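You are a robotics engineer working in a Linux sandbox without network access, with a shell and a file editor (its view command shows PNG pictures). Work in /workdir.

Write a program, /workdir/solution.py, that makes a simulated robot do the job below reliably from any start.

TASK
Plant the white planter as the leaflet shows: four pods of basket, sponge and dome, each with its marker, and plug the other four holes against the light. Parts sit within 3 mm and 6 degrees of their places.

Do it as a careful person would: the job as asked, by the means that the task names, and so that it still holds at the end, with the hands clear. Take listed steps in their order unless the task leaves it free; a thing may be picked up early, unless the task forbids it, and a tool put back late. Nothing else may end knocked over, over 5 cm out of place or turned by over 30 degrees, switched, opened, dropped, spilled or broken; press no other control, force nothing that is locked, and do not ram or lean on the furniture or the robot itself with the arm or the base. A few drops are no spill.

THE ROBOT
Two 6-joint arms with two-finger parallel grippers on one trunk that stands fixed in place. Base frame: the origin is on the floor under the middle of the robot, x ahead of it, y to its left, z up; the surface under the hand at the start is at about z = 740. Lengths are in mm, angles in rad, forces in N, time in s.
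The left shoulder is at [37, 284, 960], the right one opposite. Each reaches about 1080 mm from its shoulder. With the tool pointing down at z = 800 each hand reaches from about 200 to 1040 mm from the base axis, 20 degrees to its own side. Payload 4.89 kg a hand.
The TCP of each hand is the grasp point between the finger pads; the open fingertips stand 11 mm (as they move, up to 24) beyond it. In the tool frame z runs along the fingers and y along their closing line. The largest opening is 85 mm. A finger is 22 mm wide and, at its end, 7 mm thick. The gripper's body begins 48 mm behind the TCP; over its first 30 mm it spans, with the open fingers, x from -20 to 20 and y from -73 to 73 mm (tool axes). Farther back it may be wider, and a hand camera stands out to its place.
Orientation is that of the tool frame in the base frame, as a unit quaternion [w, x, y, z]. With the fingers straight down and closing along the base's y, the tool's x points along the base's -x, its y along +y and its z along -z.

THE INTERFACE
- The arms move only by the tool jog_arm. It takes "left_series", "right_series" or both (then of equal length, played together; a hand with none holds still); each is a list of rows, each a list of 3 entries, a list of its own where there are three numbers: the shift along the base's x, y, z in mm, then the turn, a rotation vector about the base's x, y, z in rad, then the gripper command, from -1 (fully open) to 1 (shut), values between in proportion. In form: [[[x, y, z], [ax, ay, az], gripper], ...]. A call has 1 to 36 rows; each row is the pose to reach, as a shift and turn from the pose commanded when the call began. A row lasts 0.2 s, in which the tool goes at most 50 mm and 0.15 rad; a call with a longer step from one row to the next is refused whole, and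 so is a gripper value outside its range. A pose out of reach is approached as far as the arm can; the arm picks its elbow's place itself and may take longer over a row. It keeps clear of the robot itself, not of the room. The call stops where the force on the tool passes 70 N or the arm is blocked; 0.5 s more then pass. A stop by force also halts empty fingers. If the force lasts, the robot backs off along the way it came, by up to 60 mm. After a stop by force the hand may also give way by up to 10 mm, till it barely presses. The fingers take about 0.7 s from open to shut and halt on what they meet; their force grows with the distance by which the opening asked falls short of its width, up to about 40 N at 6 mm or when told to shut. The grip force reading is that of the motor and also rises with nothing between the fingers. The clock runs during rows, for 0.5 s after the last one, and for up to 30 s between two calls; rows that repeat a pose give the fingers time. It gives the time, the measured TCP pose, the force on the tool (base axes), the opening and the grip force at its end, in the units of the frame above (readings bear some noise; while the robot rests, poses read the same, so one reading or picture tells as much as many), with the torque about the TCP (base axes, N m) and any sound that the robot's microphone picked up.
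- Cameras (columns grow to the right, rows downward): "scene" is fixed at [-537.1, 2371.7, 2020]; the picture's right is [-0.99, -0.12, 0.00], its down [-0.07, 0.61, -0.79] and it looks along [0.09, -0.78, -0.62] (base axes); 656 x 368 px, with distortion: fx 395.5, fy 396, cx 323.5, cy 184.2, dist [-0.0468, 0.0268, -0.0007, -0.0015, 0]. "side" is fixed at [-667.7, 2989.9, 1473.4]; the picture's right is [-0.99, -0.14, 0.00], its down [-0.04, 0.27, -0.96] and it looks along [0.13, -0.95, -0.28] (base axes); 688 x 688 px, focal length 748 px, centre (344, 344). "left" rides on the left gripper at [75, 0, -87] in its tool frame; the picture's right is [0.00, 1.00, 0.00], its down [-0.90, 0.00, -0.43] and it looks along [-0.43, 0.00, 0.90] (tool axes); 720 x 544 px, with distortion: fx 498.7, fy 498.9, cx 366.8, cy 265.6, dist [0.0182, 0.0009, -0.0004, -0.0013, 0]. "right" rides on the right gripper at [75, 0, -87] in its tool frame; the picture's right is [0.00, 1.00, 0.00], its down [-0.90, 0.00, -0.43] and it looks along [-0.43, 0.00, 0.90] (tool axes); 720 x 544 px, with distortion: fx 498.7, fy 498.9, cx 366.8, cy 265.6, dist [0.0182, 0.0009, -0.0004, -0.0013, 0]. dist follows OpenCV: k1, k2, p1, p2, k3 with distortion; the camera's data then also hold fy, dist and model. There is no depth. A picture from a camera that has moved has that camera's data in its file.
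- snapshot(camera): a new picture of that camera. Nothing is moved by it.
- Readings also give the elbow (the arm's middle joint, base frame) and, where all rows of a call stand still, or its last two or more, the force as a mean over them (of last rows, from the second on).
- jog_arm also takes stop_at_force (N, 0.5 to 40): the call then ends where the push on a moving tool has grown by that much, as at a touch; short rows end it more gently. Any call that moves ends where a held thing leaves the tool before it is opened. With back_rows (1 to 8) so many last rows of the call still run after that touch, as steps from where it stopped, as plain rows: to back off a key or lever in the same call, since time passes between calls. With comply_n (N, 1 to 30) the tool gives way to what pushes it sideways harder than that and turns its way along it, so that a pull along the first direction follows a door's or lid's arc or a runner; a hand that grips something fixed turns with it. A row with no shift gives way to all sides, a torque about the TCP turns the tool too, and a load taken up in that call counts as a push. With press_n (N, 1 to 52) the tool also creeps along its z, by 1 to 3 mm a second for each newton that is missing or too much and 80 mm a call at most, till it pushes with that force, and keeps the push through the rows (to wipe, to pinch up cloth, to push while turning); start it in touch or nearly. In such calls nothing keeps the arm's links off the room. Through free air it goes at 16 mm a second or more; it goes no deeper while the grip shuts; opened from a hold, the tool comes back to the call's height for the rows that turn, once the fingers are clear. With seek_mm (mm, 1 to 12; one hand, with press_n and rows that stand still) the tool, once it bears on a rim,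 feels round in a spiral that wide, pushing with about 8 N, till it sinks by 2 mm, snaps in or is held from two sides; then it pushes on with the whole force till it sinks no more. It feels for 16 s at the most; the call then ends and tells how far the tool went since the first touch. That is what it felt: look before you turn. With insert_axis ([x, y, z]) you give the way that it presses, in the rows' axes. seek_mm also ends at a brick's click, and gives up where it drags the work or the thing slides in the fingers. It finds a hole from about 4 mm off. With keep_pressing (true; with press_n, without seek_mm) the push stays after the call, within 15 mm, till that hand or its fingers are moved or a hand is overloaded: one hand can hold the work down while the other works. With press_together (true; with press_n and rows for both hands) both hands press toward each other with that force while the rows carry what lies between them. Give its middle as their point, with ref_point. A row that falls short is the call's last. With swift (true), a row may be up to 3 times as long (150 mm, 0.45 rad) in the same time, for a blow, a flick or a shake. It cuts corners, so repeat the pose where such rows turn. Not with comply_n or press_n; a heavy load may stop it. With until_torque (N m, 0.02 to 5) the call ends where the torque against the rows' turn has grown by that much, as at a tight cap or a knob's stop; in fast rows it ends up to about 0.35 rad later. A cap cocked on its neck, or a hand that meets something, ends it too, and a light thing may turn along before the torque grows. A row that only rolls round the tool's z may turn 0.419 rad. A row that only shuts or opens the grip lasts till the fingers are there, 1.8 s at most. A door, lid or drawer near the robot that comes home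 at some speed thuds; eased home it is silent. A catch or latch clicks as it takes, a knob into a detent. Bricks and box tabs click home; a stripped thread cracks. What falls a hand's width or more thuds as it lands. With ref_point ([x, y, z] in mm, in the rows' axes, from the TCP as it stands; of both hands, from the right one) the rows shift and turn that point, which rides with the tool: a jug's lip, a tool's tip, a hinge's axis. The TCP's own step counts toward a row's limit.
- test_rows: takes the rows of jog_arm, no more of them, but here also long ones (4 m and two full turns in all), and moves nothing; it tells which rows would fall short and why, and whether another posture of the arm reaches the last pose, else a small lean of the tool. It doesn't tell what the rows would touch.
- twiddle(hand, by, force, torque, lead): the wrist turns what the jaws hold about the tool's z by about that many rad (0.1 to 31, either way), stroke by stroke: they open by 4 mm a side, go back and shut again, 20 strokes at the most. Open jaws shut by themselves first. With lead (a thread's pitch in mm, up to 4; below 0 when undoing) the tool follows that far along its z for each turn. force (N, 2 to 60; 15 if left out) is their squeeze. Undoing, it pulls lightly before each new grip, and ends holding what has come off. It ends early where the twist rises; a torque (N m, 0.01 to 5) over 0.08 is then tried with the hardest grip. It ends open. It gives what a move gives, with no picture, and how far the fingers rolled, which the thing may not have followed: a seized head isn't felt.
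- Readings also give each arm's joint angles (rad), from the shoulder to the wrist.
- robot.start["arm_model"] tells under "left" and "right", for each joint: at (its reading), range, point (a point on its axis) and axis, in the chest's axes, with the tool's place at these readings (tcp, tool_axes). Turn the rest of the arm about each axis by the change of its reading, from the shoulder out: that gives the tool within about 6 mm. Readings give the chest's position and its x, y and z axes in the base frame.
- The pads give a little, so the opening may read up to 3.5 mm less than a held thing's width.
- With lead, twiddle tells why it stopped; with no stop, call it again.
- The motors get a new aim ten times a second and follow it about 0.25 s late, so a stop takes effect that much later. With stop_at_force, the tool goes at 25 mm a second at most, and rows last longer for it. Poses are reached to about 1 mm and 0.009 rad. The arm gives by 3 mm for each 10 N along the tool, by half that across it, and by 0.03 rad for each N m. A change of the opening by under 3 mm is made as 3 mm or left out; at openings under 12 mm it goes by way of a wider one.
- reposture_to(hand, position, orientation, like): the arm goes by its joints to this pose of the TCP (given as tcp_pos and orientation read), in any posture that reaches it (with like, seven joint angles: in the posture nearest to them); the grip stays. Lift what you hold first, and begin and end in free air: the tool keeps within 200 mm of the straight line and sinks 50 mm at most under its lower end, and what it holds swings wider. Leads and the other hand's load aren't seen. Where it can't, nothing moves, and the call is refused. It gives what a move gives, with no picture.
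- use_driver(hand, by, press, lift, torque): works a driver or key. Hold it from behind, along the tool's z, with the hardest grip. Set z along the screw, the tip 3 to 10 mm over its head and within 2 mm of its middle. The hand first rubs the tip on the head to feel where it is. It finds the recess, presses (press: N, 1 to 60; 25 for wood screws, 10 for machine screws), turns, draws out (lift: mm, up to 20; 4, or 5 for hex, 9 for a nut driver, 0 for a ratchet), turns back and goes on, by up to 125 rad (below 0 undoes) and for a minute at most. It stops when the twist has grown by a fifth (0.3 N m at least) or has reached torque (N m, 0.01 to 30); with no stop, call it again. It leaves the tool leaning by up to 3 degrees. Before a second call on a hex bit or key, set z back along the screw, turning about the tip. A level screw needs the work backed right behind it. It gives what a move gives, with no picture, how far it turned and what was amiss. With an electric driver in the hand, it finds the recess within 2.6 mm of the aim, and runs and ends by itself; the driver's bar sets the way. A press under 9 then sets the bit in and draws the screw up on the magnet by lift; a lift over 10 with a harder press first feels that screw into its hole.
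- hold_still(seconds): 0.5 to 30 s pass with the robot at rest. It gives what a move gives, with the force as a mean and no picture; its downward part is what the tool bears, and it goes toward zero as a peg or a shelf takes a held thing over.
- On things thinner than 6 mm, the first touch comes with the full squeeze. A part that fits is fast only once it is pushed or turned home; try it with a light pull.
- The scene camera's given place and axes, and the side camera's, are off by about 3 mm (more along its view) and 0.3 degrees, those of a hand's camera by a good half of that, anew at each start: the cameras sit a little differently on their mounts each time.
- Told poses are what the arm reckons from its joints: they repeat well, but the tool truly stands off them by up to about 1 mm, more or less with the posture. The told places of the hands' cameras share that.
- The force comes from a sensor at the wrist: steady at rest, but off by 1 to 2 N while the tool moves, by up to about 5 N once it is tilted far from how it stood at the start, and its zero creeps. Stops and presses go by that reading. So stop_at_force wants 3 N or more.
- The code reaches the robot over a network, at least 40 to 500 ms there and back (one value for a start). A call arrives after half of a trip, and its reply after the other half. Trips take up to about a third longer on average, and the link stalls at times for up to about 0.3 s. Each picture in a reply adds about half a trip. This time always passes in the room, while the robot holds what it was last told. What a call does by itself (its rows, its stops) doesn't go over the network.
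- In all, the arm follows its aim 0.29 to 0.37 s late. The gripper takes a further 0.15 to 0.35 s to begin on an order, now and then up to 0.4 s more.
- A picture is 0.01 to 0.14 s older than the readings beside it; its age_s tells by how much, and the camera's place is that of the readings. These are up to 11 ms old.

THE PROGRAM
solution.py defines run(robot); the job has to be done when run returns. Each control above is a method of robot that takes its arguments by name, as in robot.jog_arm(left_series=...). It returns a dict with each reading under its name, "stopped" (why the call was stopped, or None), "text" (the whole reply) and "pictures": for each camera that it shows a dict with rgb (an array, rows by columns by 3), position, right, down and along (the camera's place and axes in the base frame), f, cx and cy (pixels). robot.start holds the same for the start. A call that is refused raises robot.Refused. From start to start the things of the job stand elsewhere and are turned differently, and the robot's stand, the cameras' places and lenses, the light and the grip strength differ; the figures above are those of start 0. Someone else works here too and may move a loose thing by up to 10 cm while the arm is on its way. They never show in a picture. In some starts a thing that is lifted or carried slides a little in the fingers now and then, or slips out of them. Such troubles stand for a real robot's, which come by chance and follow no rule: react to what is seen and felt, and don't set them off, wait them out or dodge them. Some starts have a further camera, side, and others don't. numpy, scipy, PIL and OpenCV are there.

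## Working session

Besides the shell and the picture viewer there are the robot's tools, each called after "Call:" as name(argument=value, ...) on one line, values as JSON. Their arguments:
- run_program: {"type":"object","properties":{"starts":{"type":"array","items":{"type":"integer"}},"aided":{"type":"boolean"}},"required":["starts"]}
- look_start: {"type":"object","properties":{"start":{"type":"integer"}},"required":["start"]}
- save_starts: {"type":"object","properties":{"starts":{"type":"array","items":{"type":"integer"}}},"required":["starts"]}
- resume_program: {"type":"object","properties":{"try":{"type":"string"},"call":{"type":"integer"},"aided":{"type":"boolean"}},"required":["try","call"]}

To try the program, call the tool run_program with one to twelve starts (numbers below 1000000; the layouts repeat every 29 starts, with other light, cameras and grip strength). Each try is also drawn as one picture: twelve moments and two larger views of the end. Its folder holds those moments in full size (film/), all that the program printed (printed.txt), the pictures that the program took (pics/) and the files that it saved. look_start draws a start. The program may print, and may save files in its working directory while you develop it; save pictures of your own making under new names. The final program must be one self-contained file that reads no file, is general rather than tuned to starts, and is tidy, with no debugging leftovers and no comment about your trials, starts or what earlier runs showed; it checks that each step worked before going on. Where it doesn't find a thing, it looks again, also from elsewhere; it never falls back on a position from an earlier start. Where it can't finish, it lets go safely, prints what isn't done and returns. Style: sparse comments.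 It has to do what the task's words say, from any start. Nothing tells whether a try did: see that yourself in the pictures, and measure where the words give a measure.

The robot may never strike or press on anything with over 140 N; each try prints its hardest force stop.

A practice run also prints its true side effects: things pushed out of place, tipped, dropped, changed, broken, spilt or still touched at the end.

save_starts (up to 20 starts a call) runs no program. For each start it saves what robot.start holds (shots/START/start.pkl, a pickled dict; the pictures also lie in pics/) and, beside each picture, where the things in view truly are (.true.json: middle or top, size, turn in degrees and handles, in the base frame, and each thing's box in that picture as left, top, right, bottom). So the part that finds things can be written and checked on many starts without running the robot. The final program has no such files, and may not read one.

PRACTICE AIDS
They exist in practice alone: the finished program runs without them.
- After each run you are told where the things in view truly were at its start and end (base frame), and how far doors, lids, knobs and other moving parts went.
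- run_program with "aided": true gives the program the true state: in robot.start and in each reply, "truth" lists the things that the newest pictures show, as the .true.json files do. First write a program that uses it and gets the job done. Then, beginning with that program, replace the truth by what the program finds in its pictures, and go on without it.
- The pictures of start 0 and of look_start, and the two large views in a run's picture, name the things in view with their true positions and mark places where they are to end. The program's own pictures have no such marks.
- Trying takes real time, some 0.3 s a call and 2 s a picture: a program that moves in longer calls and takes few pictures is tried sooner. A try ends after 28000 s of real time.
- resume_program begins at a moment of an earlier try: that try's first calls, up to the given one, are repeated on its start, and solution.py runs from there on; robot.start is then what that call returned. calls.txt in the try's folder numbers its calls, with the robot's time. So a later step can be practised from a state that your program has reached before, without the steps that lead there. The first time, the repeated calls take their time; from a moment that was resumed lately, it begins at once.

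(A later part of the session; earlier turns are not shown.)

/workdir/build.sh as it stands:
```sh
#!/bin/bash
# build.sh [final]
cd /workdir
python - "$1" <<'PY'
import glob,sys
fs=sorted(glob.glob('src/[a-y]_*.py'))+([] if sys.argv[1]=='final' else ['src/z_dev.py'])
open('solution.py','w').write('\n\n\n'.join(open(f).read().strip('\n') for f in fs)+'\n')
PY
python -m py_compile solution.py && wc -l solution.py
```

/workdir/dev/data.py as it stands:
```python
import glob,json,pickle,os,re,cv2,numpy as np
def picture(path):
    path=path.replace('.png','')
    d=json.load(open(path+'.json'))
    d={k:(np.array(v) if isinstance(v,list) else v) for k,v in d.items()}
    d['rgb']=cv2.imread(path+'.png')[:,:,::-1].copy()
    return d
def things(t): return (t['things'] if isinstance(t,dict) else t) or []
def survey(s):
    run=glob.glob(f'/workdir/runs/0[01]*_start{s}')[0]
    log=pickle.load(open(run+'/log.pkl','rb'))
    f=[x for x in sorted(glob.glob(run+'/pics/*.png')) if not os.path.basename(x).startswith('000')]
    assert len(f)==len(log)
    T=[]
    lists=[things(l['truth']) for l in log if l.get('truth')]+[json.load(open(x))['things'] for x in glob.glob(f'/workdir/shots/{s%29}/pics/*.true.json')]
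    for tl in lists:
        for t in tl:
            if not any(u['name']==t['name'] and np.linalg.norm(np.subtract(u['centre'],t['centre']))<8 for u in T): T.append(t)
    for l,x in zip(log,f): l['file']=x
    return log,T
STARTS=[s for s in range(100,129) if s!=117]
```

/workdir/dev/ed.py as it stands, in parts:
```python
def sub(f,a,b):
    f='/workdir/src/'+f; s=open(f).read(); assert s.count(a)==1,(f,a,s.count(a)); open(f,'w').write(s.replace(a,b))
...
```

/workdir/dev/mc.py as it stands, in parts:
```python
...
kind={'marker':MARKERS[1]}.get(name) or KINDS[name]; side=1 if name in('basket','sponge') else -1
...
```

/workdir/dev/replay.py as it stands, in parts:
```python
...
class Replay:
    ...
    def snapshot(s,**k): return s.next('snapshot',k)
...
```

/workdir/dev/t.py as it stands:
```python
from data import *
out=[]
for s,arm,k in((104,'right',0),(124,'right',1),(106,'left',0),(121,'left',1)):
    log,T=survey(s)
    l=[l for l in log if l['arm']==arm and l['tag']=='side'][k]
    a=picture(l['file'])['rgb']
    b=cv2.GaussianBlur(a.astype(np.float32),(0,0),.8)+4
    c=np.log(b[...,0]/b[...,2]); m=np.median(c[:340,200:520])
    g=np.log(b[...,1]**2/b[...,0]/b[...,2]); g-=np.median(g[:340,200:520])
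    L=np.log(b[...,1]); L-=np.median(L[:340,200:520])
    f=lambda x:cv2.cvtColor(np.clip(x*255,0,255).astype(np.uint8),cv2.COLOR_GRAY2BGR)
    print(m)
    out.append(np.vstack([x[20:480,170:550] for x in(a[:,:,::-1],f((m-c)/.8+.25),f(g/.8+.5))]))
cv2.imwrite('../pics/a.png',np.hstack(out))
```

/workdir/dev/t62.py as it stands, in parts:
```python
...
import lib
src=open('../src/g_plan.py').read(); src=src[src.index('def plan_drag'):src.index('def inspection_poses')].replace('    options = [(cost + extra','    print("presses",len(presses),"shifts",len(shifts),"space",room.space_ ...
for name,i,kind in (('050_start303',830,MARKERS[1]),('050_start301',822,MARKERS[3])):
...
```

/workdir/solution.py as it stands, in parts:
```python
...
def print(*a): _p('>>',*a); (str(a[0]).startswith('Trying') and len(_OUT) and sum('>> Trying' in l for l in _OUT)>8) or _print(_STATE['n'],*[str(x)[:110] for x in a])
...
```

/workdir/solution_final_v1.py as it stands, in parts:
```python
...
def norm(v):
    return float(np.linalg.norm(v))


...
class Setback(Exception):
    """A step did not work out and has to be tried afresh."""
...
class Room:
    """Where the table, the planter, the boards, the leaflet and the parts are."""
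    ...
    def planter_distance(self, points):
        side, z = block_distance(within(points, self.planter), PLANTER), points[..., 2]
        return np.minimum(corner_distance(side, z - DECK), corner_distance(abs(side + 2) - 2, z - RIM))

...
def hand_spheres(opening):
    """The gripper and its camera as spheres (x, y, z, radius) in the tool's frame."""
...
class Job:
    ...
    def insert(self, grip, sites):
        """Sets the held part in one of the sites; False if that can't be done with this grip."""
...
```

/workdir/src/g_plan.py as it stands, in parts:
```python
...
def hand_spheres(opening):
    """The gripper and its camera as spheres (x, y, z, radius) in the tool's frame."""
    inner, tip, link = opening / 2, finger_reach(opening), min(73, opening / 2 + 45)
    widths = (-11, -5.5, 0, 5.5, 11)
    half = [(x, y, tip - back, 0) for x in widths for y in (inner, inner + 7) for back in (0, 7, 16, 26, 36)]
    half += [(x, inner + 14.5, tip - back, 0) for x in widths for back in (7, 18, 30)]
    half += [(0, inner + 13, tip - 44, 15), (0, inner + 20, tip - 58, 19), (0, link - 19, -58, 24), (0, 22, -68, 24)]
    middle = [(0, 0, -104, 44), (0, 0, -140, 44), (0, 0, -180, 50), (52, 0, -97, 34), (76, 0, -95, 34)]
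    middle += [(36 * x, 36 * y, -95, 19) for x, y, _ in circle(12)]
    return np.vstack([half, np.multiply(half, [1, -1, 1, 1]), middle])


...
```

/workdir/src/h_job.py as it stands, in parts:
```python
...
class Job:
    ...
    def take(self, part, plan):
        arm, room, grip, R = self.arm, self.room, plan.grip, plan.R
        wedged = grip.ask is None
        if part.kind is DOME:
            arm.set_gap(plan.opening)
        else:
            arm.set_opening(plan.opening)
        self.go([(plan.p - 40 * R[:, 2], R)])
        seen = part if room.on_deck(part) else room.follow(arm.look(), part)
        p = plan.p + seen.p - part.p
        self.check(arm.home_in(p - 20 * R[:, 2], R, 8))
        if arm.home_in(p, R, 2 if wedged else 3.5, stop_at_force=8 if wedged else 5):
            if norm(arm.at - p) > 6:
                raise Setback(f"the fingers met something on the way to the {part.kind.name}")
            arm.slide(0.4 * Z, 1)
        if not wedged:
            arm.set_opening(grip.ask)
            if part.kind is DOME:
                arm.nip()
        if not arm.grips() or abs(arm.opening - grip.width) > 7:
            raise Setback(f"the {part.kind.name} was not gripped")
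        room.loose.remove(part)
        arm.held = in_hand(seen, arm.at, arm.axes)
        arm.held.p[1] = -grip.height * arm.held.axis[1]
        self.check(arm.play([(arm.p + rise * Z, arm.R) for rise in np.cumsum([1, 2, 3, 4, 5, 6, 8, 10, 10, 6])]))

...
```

Call:
run_program(starts=[363], aided=true)

```text
start 363: the program ran to its end; ended at 1219 s after 516 calls; force stops 0; side effects: none; picture: runs/056_start363/film.png
truly, at the start (base frame, mm): white planter middle [683.0, 22.0, 787.0], turned -117.0 degrees; pod basket middle [551.0, 251.0, 773.0], turned -90.0 degrees; sown peat sponge middle [486.0, 301.0, 750.0], turned -72.0 degrees; pod dome middle [551.0, -244.0, 765.0], turned -90.0 degrees; hole plug middle [551.0, -317.0, 759.0], turned -90.0 degrees; basil marker middle [551.0, -384.0, 794.0], turned -90.0 degrees; pod basket middle [623.0, 251.0, 773.0], turned -90.0 degrees; sown peat sponge middle [581.0, 381.0, 750.0], turned 1.0 degrees; pod dome middle [612.0, -210.0, 765.0], turned 48.0 degrees; hole plug middle [623.0, -317.0, 759.0], turned -65.0 degrees; dill marker middle [623.0, -384.0, 794.0], turned -90.0 degrees; pod basket middle [695.0, 251.0, 773.0], turned -90.0 degrees; sown peat sponge middle [654.0, 381.0, 750.0], turned 17.0 degrees; pod dome middle [695.0, -244.0, 765.0], turned -90.0 degrees; hole plug middle [695.0, -317.0, 759.0], turned -40.0 degrees; thyme marker middle [695.0, -384.0, 794.0], turned -90.0 degrees
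truly, at the end (base frame, mm): white planter middle [683.0, 22.0, 787.0], turned -117.0 degrees; pod basket middle [709.0, 143.0, 810.0], turned -102.0 degrees; sown peat sponge middle [666.0, -78.0, 807.0], turned 128.0 degrees; pod dome middle [666.0, -79.0, 844.0], turned -72.0 degrees; basil marker middle [695.0, 115.0, 847.0], turned -117.0 degrees; pod basket middle [643.0, 14.0, 810.0], turned -116.0 degrees; sown peat sponge middle [733.0, 50.0, 807.0], turned -110.0 degrees; pod dome middle [643.0, 14.0, 844.0], turned 85.0 degrees; hole plug middle [610.0, -49.0, 835.0], turned 63.0 degrees; dill marker middle [718.0, 22.0, 847.0], turned -117.0 degrees; pod basket middle [667.0, -79.0, 810.0], turned -89.0 degrees; sown peat sponge middle [642.0, 13.0, 807.0], turned -47.0 degrees; pod dome middle [708.0, 143.0, 844.0], turned -57.0 degrees; hole plug middle [700.0, -15.0, 835.0], turned 63.0 degrees; thyme marker middle [629.0, -13.0, 847.0], turned -117.0 degrees; pod basket middle [733.0, 50.0, 810.0], turned -102.0 degrees
464 Trying again: the thyme marker slipped out of the fingers
```

```bash
cd /workdir && python - <<'E'
import glob,json
D='/workdir/runs/055_start363'
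F=sorted([f for f in glob.glob(D+'/pics/*.json') if 'true' not in f and not f.split('/')[-1].startswith('000')],key=lambda x:int(x.split('/')[-1].split('_')[0]))
C=[l.split() for l in open(D+'/calls.txt')]
S=[int(c[0]) for c in C if c[3]=='snapshot']
print(len(F),len(S))
print([(f.split('/')[-1].split('_')[0],s) for f,s in zip(F,S)][-52:])
print(' | '.join(' '.join(c[:2]+[c[3][:4]]) for c in C[525:545]))
E
sed -n 69,240p solution.py
```

```text
197 197
[('573', 518), ('575', 520), ('577', 522), ('580', 525), ('583', 528), ('590', 535), ('592', 537), ('595', 540), ('599', 543), ('601', 545), ('603', 547), ('606', 550), ('613', 557), ('615', 559), ('618', 562), ('621', 565), ('623', 567), ('627', 570), ('630', 573), ('637', 580), ('639', 582), ('645', 588), ('647', 590), ('654', 596), ('656', 598), ('662', 604), ('664', 606), ('666', 608), ('674', 616), ('676', 618), ('683', 625), ('686', 627), ('690', 631), ('696', 637), ('698', 639), ('704', 645), ('706', 647), ('708', 649), ('710', 651), ('712', 653), ('714', 655), ('719', 659), ('725', 665), ('727', 667), ('733', 673), ('735', 675), ('743', 683), ('745', 685), ('751', 691), ('754', 693), ('756', 695), ('758', 697)]
526 1236.5 jog_ | 527 1239.5 jog_ | 528 1239.8 snap | 529 1241.6 jog_ | 530 1242.8 jog_ | 531 1244.3 jog_ | 532 1246.1 jog_ | 533 1248.0 jog_ | 534 1250.0 jog_ | 535 1250.2 snap | 536 1256.3 jog_ | 537 1256.5 snap | 538 1262.0 jog_ | 539 1264.3 jog_ | 540 1264.5 snap | 541 1269.0 jog_ | 542 1273.7 jog_ | 543 1273.9 snap | 544 1278.2 jog_ | 545 1278.5 snap
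# ---------------------------------------------------------------- arms

Posture = namedtuple("Posture", "reach twist side joints")
CAMERA_AT = np.array([75.0, 0.0, -87.3])


def finger_reach(opening):
    """How far the fingertips stand beyond the TCP."""
    return float(np.sqrt(57.15 ** 2 - (opening / 2 - 4.9) ** 2) - 32.3)


def camera_turn(picture):
    return Rotation.from_matrix([picture[k] for k in ("right", "down", "along")]).as_matrix()


class Setback(Exception):
    """A step did not work out and has to be tried afresh."""


class Arm:
    UPPER, FORE, OFFSET, WRIST, HAND = 425.0, 392.0, 134.0, 100.0, 242.0
    MAX_TWIST = 165.0

    def __init__(self, robot, name):
        self.robot, self.name = robot, name
        self.sign = 1 if name == "left" else -1
        start = robot.start
        self.base = np.add(start["chest position"], start["arm_model"][name]["point"][0])
        self.read(start)
        self.p, self.R, self.asked = self.at, self.axes, 85.0
        self.camera_axes = camera_turn(start["pictures"][name]) @ self.axes
        self.mount_error, self.wood, self.held = np.zeros(6), None, None
        self.rest = np.array([420.0, 420.0 * self.sign, 1120.0])

    def read(self, reply):
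        w, x, y, z = reply[self.name + "_orientation"]
        self.at = np.array(reply[self.name + "_tcp_pos"], float)
        self.axes = Rotation.from_quat([x, y, z, w]).as_matrix()
        self.opening = reply[self.name + "_grip_width"]
        self.squeeze = reply[self.name + "_gripper_force"]

    def wrist_axes(self, p, z):
        wrist = p - self.HAND * z
        d = wrist - self.base
        swing = np.arcsin(np.clip(self.sign * self.OFFSET / np.hypot(d[0], d[1]), -1, 1))
        side = heading(np.degrees(np.arctan2(d[1], d[0]) + swing) + 90)
        return wrist, side, unit(np.cross(z, side))

    def posture(self, p, R):
        """Where the links lie with the tool at this pose, elbow up."""
        z = R[:, 2]
        wrist, side, bend = self.wrist_axes(p, z)
        twist = np.degrees(np.arctan2(R[:, 0] @ np.cross(z, bend), -R[:, 0] @ bend))
        knuckle = wrist - self.WRIST * bend
        span = knuckle + self.sign * self.OFFSET * side - self.base
        reach = norm(span)
        along = min((self.UPPER ** 2 - self.FORE ** 2 + reach ** 2) / (2 * reach), self.UPPER)
        rise = np.sqrt(self.UPPER ** 2 - along ** 2)
        elbow = self.base + span / reach * along + np.cross(span / reach, side) * rise
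        end = self.base + span
        return Posture(reach, twist, side, np.array([wrist, knuckle, end, (end + elbow) / 2, elbow]))

    def reaches(self, p, R):
        posture = self.posture(p, R)
        return (240 < posture.reach < 795 and abs(posture.twist) < self.MAX_TWIST
                and abs(posture.side @ R[:, 2]) < 0.94)

    def way(self, p0, R0, p1, R1, step=45.0):
        """Poses along a straight line, the wrist turning the way that its joints allow."""
        twist0, twist1 = self.posture(p0, R0).twist, self.posture(p1, R1).twist
        sweep = angle(R0[:, 2], R1[:, 2])
        same = norm(R1 - R0) < 0.05
        n = int(max(norm(p1 - p0) / step, 0 if same else (abs(twist1 - twist0) + sweep) / 7.5)) + 1
        while True:
            poses = []
            for t in np.arange(1, n + 1) / n:
                p = p0 + t * (p1 - p0)
                z = unit((1 - t) * R0[:, 2] + t * R1[:, 2])
                bend = turn(-z, twist0 + t * (twist1 - twist0)) @ self.wrist_axes(p, z)[2]
                poses.append((p, R1 if same else tool_axes(z, np.cross(bend, z))))
            turns = np.array([R0] + [R for _, R in poses])
            if np.linalg.norm(np.diff(turns, axis=0), axis=(1, 2)).max() < 0.135 * np.sqrt(2):
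                return poses
            n += max(1, n // 5)

    def play(self, poses, settle=1, **options):
        """Runs through these poses; gives the reason if the robot stopped before their end."""
        poses = list(poses) + [poses[-1]] * settle
        grip = float(np.clip(1 - self.asked / 42.5, -1, 1))
        while poses:
            rows = []
            for p, R in poses[:36]:
                rotation = Rotation.from_matrix(R @ self.R.T).as_rotvec()
                if norm(rotation) > 2.0:
                    break
                rows.append([(p - self.p).tolist(), rotation.tolist(), grip])
            try:
                reply = self.robot.jog_arm(**{self.name + "_series": rows}, **options)
            except self.robot.Refused as refusal:
                raise Setback(f"a move was refused: {refusal}") from None
            self.read(reply)
            self.p, self.R = poses[len(rows) - 1]
            poses = poses[len(rows):]
            off = norm(self.at - self.p) > 6 or norm(self.axes - self.R) > 0.06
            if reply["stopped"] or (off and not poses):
                self.p, self.R = self.at, self.axes
                return reply["stopped"] or "fell short"
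        self.p = (self.p + self.at) / 2
        self.R = Rotation.from_matrix(np.array([self.R, self.axes])).mean().as_matrix()
        return None

    def slide(self, shift, step, **options):
        """A straight move without turning."""
        n = int(norm(shift) / step) + 1
        return self.play([(self.p + shift * t / n, self.R) for t in range(1, n + 1)], **options)

    def home_in(self, p, R, step, **options):
        """A short straight move to this pose, reckoned from where the tool truly is."""
        shift, rotation = p - self.at, Rotation.from_matrix(R @ self.axes.T).as_rotvec()
        n = int(max(norm(shift) / step, norm(rotation) / 0.07)) + 1
        return self.play([(self.p + shift * t, Rotation.from_rotvec(rotation * t).as_matrix() @ self.R)
                          for t in np.arange(1, n + 1) / n], **options)

    def set_opening(self, opening):
        if opening != self.asked:
            self.asked = opening
            if self.play([(self.p, self.R)]):
                self.play([(self.p, self.R)])

    def set_gap(self, gap):
        """Brings the empty fingers to this very opening; they move in coarse steps, so it may take a few goes."""
        for i, detour in enumerate((85, 85, 22.5, 50.3, 0, 85, 41.6, 15.2, 62.4, 85)):
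            self.set_opening(detour)
            self.set_opening(gap - 0.3 + 0.15 * (i % 3))
            if -0.25 - 0.1 * max(i - 4, 0) < self.opening - gap < 0.45:
                break
        self.ease()

    def nip(self):
        """Closes by the least step that the fingers can make."""
        self.set_opening(self.opening - 2.5)
        self.ease()

    def ease(self):
        """Asks for a little more than the fingers have: that moves nothing, but keeps them from pressing harder."""
        self.asked = self.opening + 1.1

    def grips(self):
        for _ in range(3):
            if self.squeeze < 0.35:
                self.read(self.robot.hold_still(seconds=0.5))
        return self.squeeze > 0.35 and (self.asked > 0 or self.opening > 1.2)

    def look(self):
        picture = self.robot.snapshot(camera=self.name)["pictures"][self.name]
        self.axes = camera_turn(picture).T @ self.camera_axes
        return View(self, picture)

    def carried(self, p, R):
        """The held part with the tool at this pose."""
        return self.held.moved(p + R @ self.held.p, R @ self.held.R)

    def viewpoint(self, target, toward_camera, distance, yaw=0.0, above=0.0):
        """The tool pose that has the target so many degrees above the picture's middle."""
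        sight = -unit(toward_camera)
        right = unit(heading(yaw + 90) - sight * (sight @ heading(yaw + 90)))
        along = turn(right, -above) @ sight
        R = np.column_stack([right, np.cross(along, right), along]) @ self.camera_axes
        R = tool_axes(R[:, 2], R[:, 1])
        return target - sight * distance - R @ CAMERA_AT, R
```

```bash
cd /workdir && cat > solution.py <<'E'
def run(robot):
    s = robot.start
    print([l for l in s["text"].split("\n") if l.startswith("right_") and l.split(":")[0] in ("right_tcp_pos", "right_orientation", "right_force", "right_torque", "right_grip_width")], s["stopped"])
    r = robot.snapshot(camera="right")
    T = r.get("truth") or s.get("truth")
    T = T["things"] if isinstance(T, dict) else T
    for t in T:
        if any(k in t["name"] for k in ("planter", "thyme", "board")):
            print(t["name"], t["centre"], t.get("yaw"), t.get("tilt"), t.get("size"))
E
```

```text
(no output)
```

Call:
resume_program(try="055_start363", call=530, aided=true)

```text
start 363: the program ran to its end; ended at 1243 s after 1 calls; force stops 0; side effects: pl tank is still touched; picture: runs/057_start363/film.png
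truly, at the start (base frame, mm): white planter middle [683.0, 22.0, 787.0], turned -117.0 degrees; pod basket middle [551.0, 251.0, 773.0], turned -90.0 degrees; sown peat sponge middle [486.0, 301.0, 750.0], turned -72.0 degrees; pod dome middle [551.0, -244.0, 765.0], turned -90.0 degrees; hole plug middle [551.0, -317.0, 759.0], turned -90.0 degrees; basil marker middle [551.0, -384.0, 794.0], turned -90.0 degrees; pod basket middle [623.0, 251.0, 773.0], turned -90.0 degrees; sown peat sponge middle [581.0, 381.0, 750.0], turned 1.0 degrees; pod dome middle [612.0, -210.0, 765.0], turned 48.0 degrees; hole plug middle [623.0, -317.0, 759.0], turned -65.0 degrees; dill marker middle [623.0, -384.0, 794.0], turned -90.0 degrees; pod basket middle [695.0, 251.0, 773.0], turned -90.0 degrees; sown peat sponge middle [654.0, 381.0, 750.0], turned 17.0 degrees; pod dome middle [695.0, -244.0, 765.0], turned -90.0 degrees; hole plug middle [695.0, -317.0, 759.0], turned -40.0 degrees; thyme marker middle [695.0, -384.0, 794.0], turned -90.0 degrees
truly, at the end (base frame, mm): white planter middle [684.0, 23.0, 787.0], turned -117.0 degrees; pod basket middle [710.0, 144.0, 810.0], turned -102.0 degrees; sown peat sponge middle [733.0, 51.0, 807.0], turned 132.0 degrees; pod dome middle [669.0, -77.0, 844.0], turned -72.0 degrees; basil marker middle [695.0, 116.0, 847.0], turned -117.0 degrees; pod basket middle [644.0, 16.0, 810.0], turned -117.0 degrees; sown peat sponge middle [644.0, 15.0, 807.0], turned -117.0 degrees; pod dome middle [644.0, 16.0, 844.0], turned 70.0 degrees; hole plug middle [612.0, -48.0, 835.0], turned 64.0 degrees; dill marker middle [720.0, 23.0, 847.0], turned -117.0 degrees; pod basket middle [669.0, -77.0, 810.0], turned -88.0 degrees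; sown peat sponge middle [670.0, -78.0, 807.0], turned -53.0 degrees; pod dome middle [710.0, 145.0, 844.0], turned -57.0 degrees; hole plug middle [701.0, -13.0, 835.0], turned 63.0 degrees; thyme marker middle [614.0, -185.0, 745.0], turned 66.0 degrees; pod basket middle [733.0, 51.0, 810.0], turned -102.0 degrees
['right_tcp_pos: [594.1, -175.7, 781.9]', 'right_orientation: [0.289, 0.198, 0.935, -0.056]', 'right_force: [0.3, -2.3, -0.5]', 'right_torque: [0.2, 0.01, 0.14]', 'right_grip_width: 13.6'] stopped in row 3 (right hand): the force on the tool changed by as much as was asked; the commanded pose now lies on the row's line, as far along as the tool got
white planter [684.0, 23.0, 787.0] -117.0 0 [315.0, 150.0, 95.0]
thyme marker [614.0, -185.0, 745.0] 66.0 94 [28.0, 11.0, 86.0]
```

```bash
cd /workdir && cp solution_final_v1.py solution.py && sed -n 924,1060p solution.py | grep -v '^$' && cat > dev/t70.py <<'E'
import sys; sys.path.insert(0,'/workdir'); import importlib.util, numpy as np
sp=importlib.util.spec_from_file_location('S','/workdir/solution_final_v1.py'); S=importlib.util.module_from_spec(sp); sp.loader.exec_module(S)
from scipy.spatial.transform import Rotation
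p=np.array([594.1,-175.7,781.9]); R=Rotation.from_quat([0.198,0.935,-0.056,0.289]).as_matrix()
print(R.round(2))
H=S.hand_spheres(13.6); P=p+H[:,:3]@R.T
class Rm: pass
r=S.Room.__new__(S.Room); r.planter=np.array([684.,23,-116.7])
d=r.planter_distance(P)-H[:,3]
for i in np.argsort(d)[:6]: print(H[i].round(1),P[i].round(),d[i].round(1))
# planter surface in the tool frame
a=np.radians(r.planter[2]); u=np.array([np.cos(a),np.sin(a),0]); v=np.array([-np.sin(a),np.cos(a),0])
G=np.array([[x,y,z] for x in np.arange(500,760,2.) for y in np.arange(-180,0,2.) for z in (760,780,800,820,835)])
G=G[np.abs(r.planter_distance(G))<1]
T=(G-p)@R
for z0 in range(20,-200,-15):
    m=(T[:,2]<=z0)&(T[:,2]>z0-15)
    if m.any():
        k=np.argmin(np.hypot(T[m,0],T[m,1])); print(z0,T[m][k].round(),G[m][k].round(), np.hypot(*T[m][k][:2]).round())
E
python dev/t70.py
```

```text
# ---------------------------------------------------------------- the room as the robot knows it
def block_distance(local, block):
    """The signed distance from a block's sides, for points in the frame of its fixture."""
    return corner_distance(abs(local[..., 0] - block.u) - block.half_u + block.corner,
                           abs(local[..., 1]) - block.half_v + block.corner) - block.corner
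class Room:
    """Where the table, the planter, the boards, the leaflet and the parts are."""
    def __init__(self, views, planter):
        self.planter, self.table = planter, find_table(views)
        self.loose, self.set, self.decoys, self.boards = [], set(), [], {}
        behind = (GROUND[..., 0] > planter[0] + 120) & (GROUND[..., 0] < self.table[:, 0].max())
        self.leaflet = find_leaflet(views, [view.outline(self.planter_corners()) for view in views],
                                    behind & (abs(GROUND[..., 1] - planter[1]) < 250))
        for side in (1, -1):
            self.find_board(views, side)
    def find_board(self, views, side):
        blocks = BASKET_BOARD if side > 0 else DOME_BOARD
        pose, contrast = find_board(views, [self.cover(view) for view in views], blocks,
                                    (GROUND[..., 1] - self.planter[1]) * side > 120)
        if contrast > 0.35 or side not in self.boards:
            self.boards[side] = blocks, pose
    def align_marker_rack(self):
        """The markers that stand in the rack show its place better than its own ends do."""
        blocks, pose = self.boards[-1]
        slots = placed(grid([75], [-108, -36, 36, 108], 0), pose)[:, :2]
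        offsets = [min(part.p[:2] - slots, key=norm) for part in self.loose if part.kind.hue and part.tilt < 5]
        offsets = [offset for offset in offsets if norm(offset) < 30]
        if len(offsets) > 1:
            self.boards[-1] = blocks, pose + np.r_[np.median(offsets, axis=0), 0]
    def deck_middle(self):
        return np.array([*self.planter[:2], DECK])
    def refit_planter(self, views, reaches, doubt):
        """Corrects the planter's pose; gives how many of its edges fit."""
        covered = [view.outlines(self.parts() + ([view.arm.carried(*view.tool)] if view.arm.held else []), grow=5)
                   for view in views]
        pose, count = fit_planter(views, self.planter, reaches, covered=covered, doubt=doubt)
        if count >= 20:
            self.planter = pose
        return count
    def on_deck(self, part):
        return bool(self.level(part.p) == DECK and part.p[2] > DECK - 30)
    def seated(self, kind, site):
        """The part as it stands when it is in its place."""
        p = placed((SLOTS if kind.hue else HOLES)[[site]], self.planter)[0]
        floor = DECK + 2.5 * (kind in (SPONGE, DOME))
        return Part(kind, [p[0], p[1], kind.seat], turn(Z, self.planter[2]), floor - kind.seat)
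    def site_of(self, part, sites):
        """The one of the sites in which the part already sits as it should, or None."""
        for site in sites:
            seated = self.seated(part.kind, site)
            askew = angle(part.R[:, 0], seated.R[:, 0]) if part.kind.plate else 0
            if norm(part.p - seated.p) < 2.8 and part.tilt < 5 and min(askew, 180 - askew) < 4:
                return site
        return None
    def in_place(self, views, kind, site):
        """Whether the views show such a part in the site."""
        part = self.seated(kind, site)
        mouth = np.array([*part.p[:2], DECK + 2.5])
        if kind is SPONGE:
            tint, hidden = peat_tint(views, mouth)
            return tint > 0.28 and hidden < 0.1 and self.in_place(views, BASKET, site)
        others = [other for other in self.parts() if norm((other.p - part.p)[:2]) > 5]
        foot = mouth + 23.5 * RING if kind is DOME else mouth + 10 * RING if kind.hue else None
        share = edge_share(views, part, others, 1.5 if foot is None else 2.4, foot)
        return share > (0.71 if kind is DOME else 0.68)
    def parts(self, but=None):
        in_place = [self.seated(KINDS[name], site) for name, site in sorted(self.set) if name != SPONGE.name]
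        return [part for part in self.loose if part is not but] + in_place
    def planter_corners(self):
        return placed(np.vstack([rounded_box(158.5, 76, 32, z, 12)[0] for z in (TABLE, RIM)]), self.planter)
    def leaflet_corners(self):
        ends = [-LEAFLET_HALF_WIDTH, LEAFLET_HALF_WIDTH]
        return placed(np.vstack([leaflet_face(ends, TABLE), leaflet_face(ends, LEAFLET_TOP),
                                 grid(ends, [LEAFLET_HALF_DEPTH], TABLE)]), self.leaflet)
    def cover(self, view):
        """The pixels that show the planter, the leaflet or what lies beyond the table."""
        return (view.outline(self.planter_corners(), grow=3) | view.outline(self.leaflet_corners(), grow=6)
                | ~view.outline(self.table))
    def discs(self, view, centres, radius):
        return np.any([view.outline(placed(centre + radius * RING, self.planter)) for centre in centres], axis=0)
    def bare_deck(self, view, others):
        """The pixels that should show nothing but the plain grey of the deck."""
        deck = view.outline(placed(rounded_box(152, 69.5, 28, DECK, 12)[0], self.planter))
        return deck & ~(view.hidden | view.outlines(others, grow=4) | self.discs(view, HOLES, HOLE_RADIUS + 1.5)
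                        | self.discs(view, SLOTS, RING_RADIUS + 1.5))
    def evidence(self, view, kind, others=(), high=False):
        """How much each pixel speaks for such a part, NaN where that can't be told; high: above the deck."""
        image, hidden, taken = against_wood(view, kind), self.cover(view), view.outlines(others, grow=2)
        if not high or kind in ROUND:
            return view.seen(image, hidden | taken)
        bare = self.bare_deck(view, others)
        image = np.where(hidden, against_deck(view, kind, bare), image)
        if kind.hue:
            return view.seen(image, self.discs(view, SLOTS, RING_RADIUS + 1.5) | taken & (image < 0.5))
        return view.seen(image, hidden & ~bare | taken)
    def blocks(self):
        return [([PLANTER], self.planter)] + list(self.boards.values())
    def level(self, points, margin=0.0):
        """The height of what lies under these points, the fixtures grown by the margin."""
        level = np.full(np.shape(points)[:-1], TABLE)
        for blocks, pose in self.blocks():
            local = within(points, pose)
            for block in blocks:
                level = np.where(block_distance(local, block) < margin, np.maximum(level, block.top), level)
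        return level
    def leeway(self, kind, middles):
        """How far a part with this middle may dip below the deck, into its holes."""
        apart = np.linalg.norm(middles[..., None, :2] - placed(HOLES, self.planter)[:, :2], axis=-1).min(axis=-1)
        return np.where(apart < 14, 47 if kind is BASKET else 11, 9 * (apart < 30))
    def unsupported(self, part):
        """By how much the part would hover over, or be sunk into, what it stands on."""
        points = part.points()
        sunk = (self.level(points, -4) - points[:, 2]).max() - self.leeway(part.kind, part.p)
        return max(sunk, (points[:, 2] - self.level(points, 4)).min(), 0)
[[-0.75  0.4   0.52]
 [ 0.34  0.92 -0.22]
 [-0.56  0.01 -0.83]]
[  0.   32.8 -58.   24. ] [ 577. -133.  830.] 4.8
[  0.   26.8 -33.2  19. ] [ 588. -144.  810.] 14.9
[  0.  22. -68.  24.] [ 568. -141.  838.] 16.1
[  0.  36. -95.  19.] [ 559. -122.  861.] 18.3
[ 18.   31.2 -95.   19. ] [ 544. -120.  851.] 19.0
[  0.   19.8 -19.2  15. ] [ 592. -153.  798.] 25.3
20 [-6. 58.  7.] [ 626. -126.  780.] 59.0
5 [-3. 59.  5.] [ 622. -124.  780.] 59.0
-10 [ -3.  59. -19.] [ 610. -118.  800.] 59.0
-25 [  8.  60. -27.] [ 598. -112.  800.] 61.0
-40 [ -3.  60. -43.] [ 598. -112.  820.] 60.0
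-55 [ -4.  61. -61.] [ 590. -108.  835.] 61.0
-70 [ 11.  62. -71.] [ 574. -100.  835.] 63.0
-85 [ 32.  75. -85.] [556. -78. 835.] 81.0
```

View /workdir/runs/057_start363/film.png

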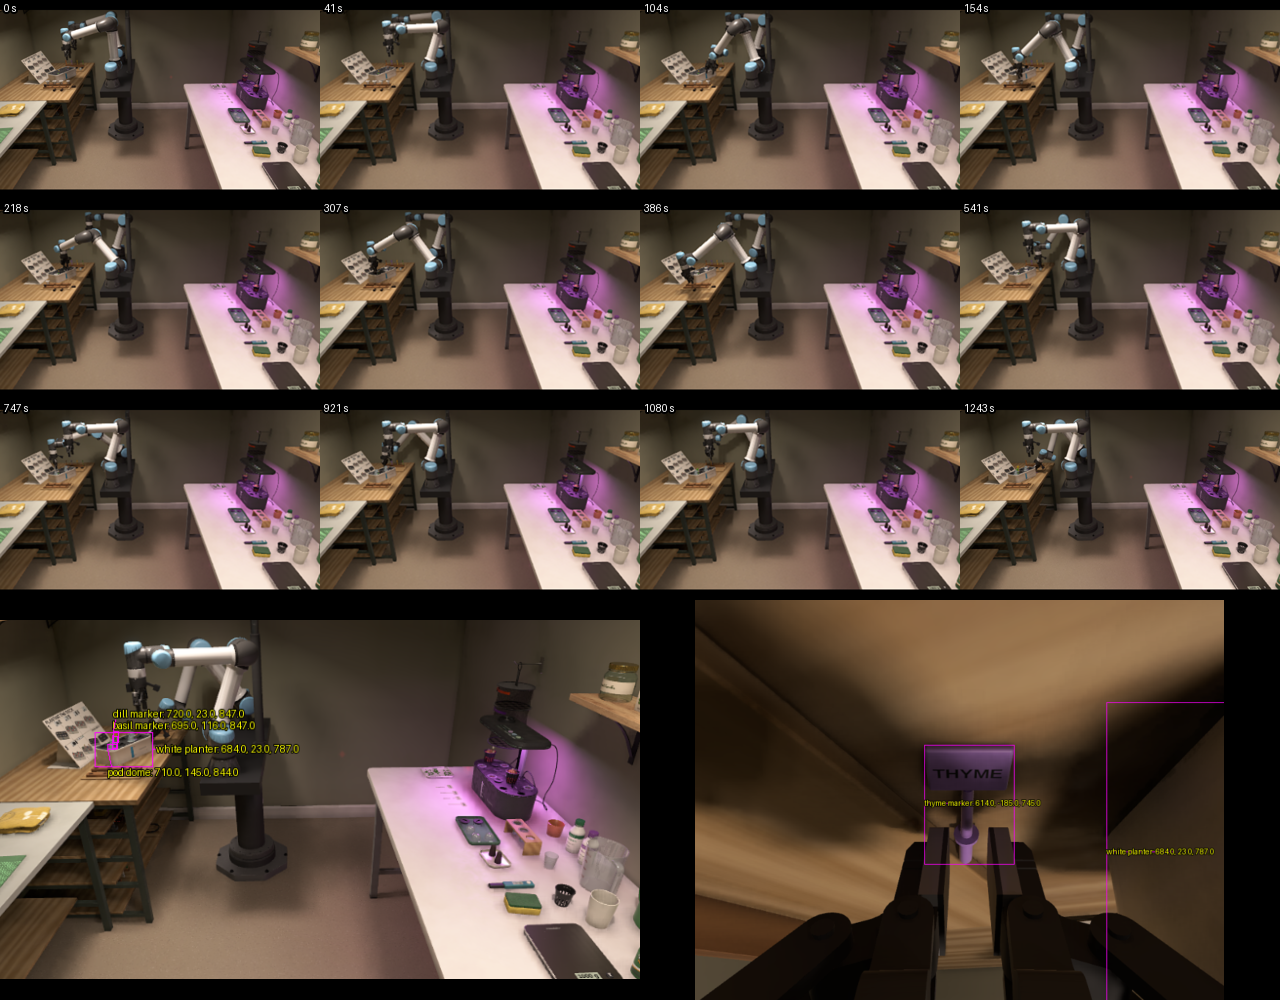

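```bash
cd /workdir && cat dev/ed.py && cat dev/mc.py | head -60 && ls dev | tr '\n' ' '
```

```text
def sub(f,a,b):
    f='/workdir/src/'+f; s=open(f).read(); assert s.count(a)==1,(f,a,s.count(a)); open(f,'w').write(s.replace(a,b))
def between(f,a,b,new):
    "replaces from the start of a up to the start of b"
    f='/workdir/src/'+f; s=open(f).read(); assert s.count(a)==1,(f,a,s.count(a)); i=s.index(a); j=s.index(b,i+1) if b else len(s); open(f,'w').write(s[:i]+new+s[j:])
# mc.py kind seed n : share of lying parts near the racks that can't be taken
import sys,time; from replay import *
name,seed,n=sys.argv[1],int(sys.argv[2]),int(sys.argv[3]); g=np.random.default_rng(seed)
kind={'marker':MARKERS[1]}.get(name) or KINDS[name]; side=1 if name in('basket','sponge') else -1
runs=[Run('043_start%d'%s) for s in (187,188,189,190,191,193)]
def sample(room):
    blocks,pose=room.boards[side]
    while True:
        if g.random()<.7: xy=placed(np.array([[g.uniform(-120,130),g.uniform(-170,170),0]]),pose)[0]
        else: xy=placed(np.array([[g.uniform(-220,220),g.uniform(-140,140),0]]),room.planter)[0]
        az=g.uniform(0,360); tilt={'basket':77,'sponge':84,'dome':g.choice([0,104,180]),'plug':g.choice([0,0,152]),'marker':94}[name]
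        if g.random()<.4: az=(pose[2]+90*g.choice([1,3]) if abs(xy[1]-room.planter[1])>170 else room.planter[2]+180*g.integers(2))+g.normal()*6
        ax=leaning(az,tilt); q=Part(kind,[xy[0],xy[1],900],pointing(ax,heading(az+90)) if tilt else turn(Z,az))
        P=q.points(); lv=room.level(P)
        if lv.max()>BOARD or room.edge_distance(q.p)<40: continue
        q.p[2]-=(P[:,2]-lv).min(); P=q.points()
        if room.level(P,.5).max()>BOARD or parts_distance(P,room.loose,110).min()<0.5 or room.leaflet_distance(P).min()<-8: continue
        return q
bad=0
for k in range(n):
    run=runs[k%6]; S=[i for i in snaps(run,'examine')]; want={'marker':'basil marker'}.get(name,name)
    i=[i for i in S if any(t[0]==want for t in run.S[i]['loose']) ][-1]
    j,arm,_=case(run,i); room=j.room; room.loose=[q for q in room.loose if q.kind is not kind]
    q=sample(room); room.loose.append(q); arm=j.left if q.p[1]>room.planter[1] else j.right; arm.held=None
    t=time.time(); plan=plan_grasp(room,arm,q,j.sites(kind)[:1],0)
    if plan is None:
        bad+=1; P=q.points(); b=within(q.p,room.boards[side][1]); pl=within(q.p,room.planter)
        gap=min(min(block_distance(within(P,pose),bl).min() for bl in B if bl.top>BOARD) for B,pose in room.blocks())
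        ex=''
        if 'plan_drag' in globals():
            t=time.time(); r=plan_drag(room,arm,q); ex=' push %s %.0fs'%(r and np.round(r[2]),time.time()-t)
        print(name,k,'board',b[:2].round(),'planter',pl[:2].round(),'t%.0f az/board %.0f'%(q.tilt,(np.degrees(np.arctan2(q.axis[1],q.axis[0]))-room.boards[side][1][2])%180),'gap %.0f parts %.0f leaf %.0f'%(gap,parts_distance(P,room.parts(but=q),110).min(),room.leaflet_distance(P).min()),'%.0fs'%(time.time()-t),ex,flush=True)
print(name,'none',bad,'of',n)
calls.py cam.py cases.py data.py e.py e_chan.py e_chaos.py e_d3.py e_d4.py e_d5.py e_d6.py e_d7.py e_d8.py e_d9.py e_dome.py e_dome2.py e_drag.py e_exam.py e_hit.py e_pin.py e_survey.py ed.py end.py exbase.py explore0.py lib.py mc.py mont.py pick.py pics.py prof.py replay.py restate.py s4.py sum.py t.py t1.py t10.py t11.py t12.py t13.py t14.py t15.py t16.py t17.py t18.py t19.py t2.py t20.py t21.py t22.py t23.py t24.py t25.py t26.py t3.py t30.py t31.py t32.py t33.py t34.py t35.py t36.py t37.py t38.py t39.py t4.py t40.py t41.py t42.py t43.py t44.py t45.py t46.py t47.py t48.py t49.py t5.py t50.py t51.py t52.py t6.py t60.py t61.py t62.py t63.py t7.py t70.py t8.py t9.py x.sh y.sh 
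```

```bash
cd /workdir/dev && nproc && (for k in marker plug sponge dome basket; do (timeout 500 python mc.py $k 5 24 > /tmp/mc_old_$k.txt 2>&1 &) ; done; sleep 1; while pgrep -f mc.py >/dev/null; do sleep 3; done; tail -qn1 /tmp/mc_old_*.txt); for t in t60 t61 t62 t63; do head -1 $t.py; done
```

```text
2
basket none 0 of 24
dome none 3 of 24
marker none 5 of 24
plug none 2 of 24
sponge none 0 of 24
from replay import *
from replay import *
from replay import *
import re,sys; from replay import *
```

```bash
cd /workdir/dev && python - <<'E'
from ed import *
sub('g_plan.py','''    half += [(0, inner + 13, tip - 44, 15), (0, inner + 20, tip - 58, 19), (0, link - 19, -58, 24), (0, 22, -68, 24)]
''','''    half += [(0, inner + 13, tip - 44, 15), (0, inner + 20, tip - 58, 19), (0, link - 19, -58, 24), (0, 22, -68, 24)]
    half += [(x, 55 + min(inner, 24) / 4, -63 - 0.56 * inner, 9) for x in (-5, 5)]
''')
sub('h_job.py','''            if norm(arm.at - p) > 6:
                raise Setback(f"the fingers met something on the way to the {part.kind.name}")
''','''            if norm(arm.at - p) > 6:
                self.planter_in_doubt = room.planter_distance(arm.at) < 80
                raise Setback(f"the hand met something on the way to the {part.kind.name}")
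''')
E
cd /workdir && ./build.sh final && sed -i "s#solution_final_v1.py#solution.py#" dev/t70.py && python dev/t70.py | sed -n 4,7p; cat dev/t63.py; cd dev; (for k in marker plug sponge dome basket; do (timeout 500 python mc.py $k 5 24 > /tmp/mc_new_$k.txt 2>&1 &) ; done; sleep 1; while pgrep -f mc.py >/dev/null; do sleep 3; done; cat /tmp/mc_new_*.txt | cut -c1-150)
```

```text
2039 solution.py
[  5.   56.7 -66.8   9. ] [ 579. -107.  835.] -3.6
[ -5.   56.7 -66.8   9. ] [ 586. -111.  840.] -1.5
[  0.   32.8 -58.   24. ] [ 577. -133.  830.] 4.8
[  0.   26.8 -33.2  19. ] [ 588. -144.  810.] 14.9
import re,sys; from replay import *
n=0
for d in sorted(glob.glob('/workdir/runs/04[123]_*'))[int(sys.argv[1])::2]:
    name=d.split('/')[-1]; L=open(d+'/dev.txt').read().split('\n'); run=None
    for a,b in zip(L,L[1:]):
        m=re.match(r'\[(\d+) \d+\] examine (\w+).*?\[(.*?)\] t(\d+)',a); p=re.search(r'plan c([\d.]+) w([\d.]+).*site (\w+)',b)
        if not(m and p) or (int(m[4])==0 and float(p[1])<2.5): continue
        run=run or Run(name); S=[k for k in snaps(run,'take') if int(m[1])<k<int(m[1])+6]
        if not S: continue
        j,arm,v=case(run,S[0]); room=j.room; at=np.array(eval(m[3])); q=min(room.loose,key=lambda q:norm(q.p-at))
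        pl=plan_grasp(room,arm,q,j.open_sites(q.kind),0); n+=1
        if pl is None or pl.cost>float(p[1])+1.5 or (pl.site is None)!=(p[3]=='None'): print(name,m[1],m[2],m[4],'old',p[1],p[2],p[3],'new',pl and (round(pl.cost,1),pl.grip.width,pl.site),flush=True)
print(n,'cases')
basket none 0 of 24
dome 3 board [-397.  -99.] planter [-81. -98.] t104 az/board 161 gap 1 parts 52 leaf 274 3s  push [-30.   0.   0.] 3s
dome 6 board [  40. -134.] planter [ 329. -107.] t180 az/board 94 gap 6 parts 2 leaf 304 1s  push [43. 25.  0.] 1s
dome 23 board [ 120. -123.] planter [ -16. -441.] t0 az/board 90 gap 14 parts 26 leaf 358 2s  push None 2s
dome none 3 of 24
marker 0 board [ 100. -148.] planter [ 387. -126.] t94 az/board 84 gap 13 parts 23 leaf 331 1s  push None 1s
marker 2 board [-448.  -25.] planter [-81. -98.] t94 az/board 161 gap 2 parts 69 leaf 181 2s  push [-58. -16.   0.] 2s
marker 5 board [  40. -134.] planter [ -46. -365.] t94 az/board 94 gap 16 parts 30 leaf 316 1s  push [10. 39.  0.] 1s
marker 8 board [  86. -117.] planter [436.  64.] t94 az/board 56 gap 1 parts 12 leaf 305 1s  push [ -0. -80.   0.] 1s
marker 12 board [29. 78.] planter [333. 104.] t94 az/board 100 gap 10 parts 22 leaf 129 1s  push [20. 35.  0.] 1s
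marker none 5 of 24
plug 10 board [112. 133.] planter [413. 132.] t0 az/board 93 gap 9 parts 22 leaf 236 2s  push [-10. -39.   0.] 2s
plug 23 board [  80. -164.] planter [ -65. -412.] t152 az/board 115 gap 26 parts 35 leaf 378 1s  push [ 0. 30.  0.] 1s
plug none 2 of 24
sponge none 0 of 24
```

```bash
cd /workdir/dev && (timeout 560 python t63.py 0 > /tmp/a0.txt 2>&1 &  timeout 560 python t63.py 1 > /tmp/a1.txt 2>&1; wait; cat /tmp/a0.txt /tmp/a1.txt | cut -c1-140 | tail -30); cd ..; awk 'length>120' solution.py | wc -l
```

```text
043_start206 233 sponge 86 old 7.3 23.5 3 new (np.float64(12.9), 23.5, None)
043_start206 290 sponge 82 old 5.4 23.5 0 new (np.float64(12.8), 23.5, None)
70 cases
69 cases
0
```

```bash
cd /workdir && ./build.sh final && cp solution.py solution_final_v2.py && diff solution_final_v1.py solution.py
```

```text
2039 solution.py
1285a1286
>     half += [(x, 55 + min(inner, 24) / 4, -63 - 0.56 * inner, 9) for x in (-5, 5)]
1761c1762,1763
<                 raise Setback(f"the fingers met something on the way to the {part.kind.name}")
---
>                 self.planter_in_doubt = room.planter_distance(arm.at) < 80
>                 raise Setback(f"the hand met something on the way to the {part.kind.name}")
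```

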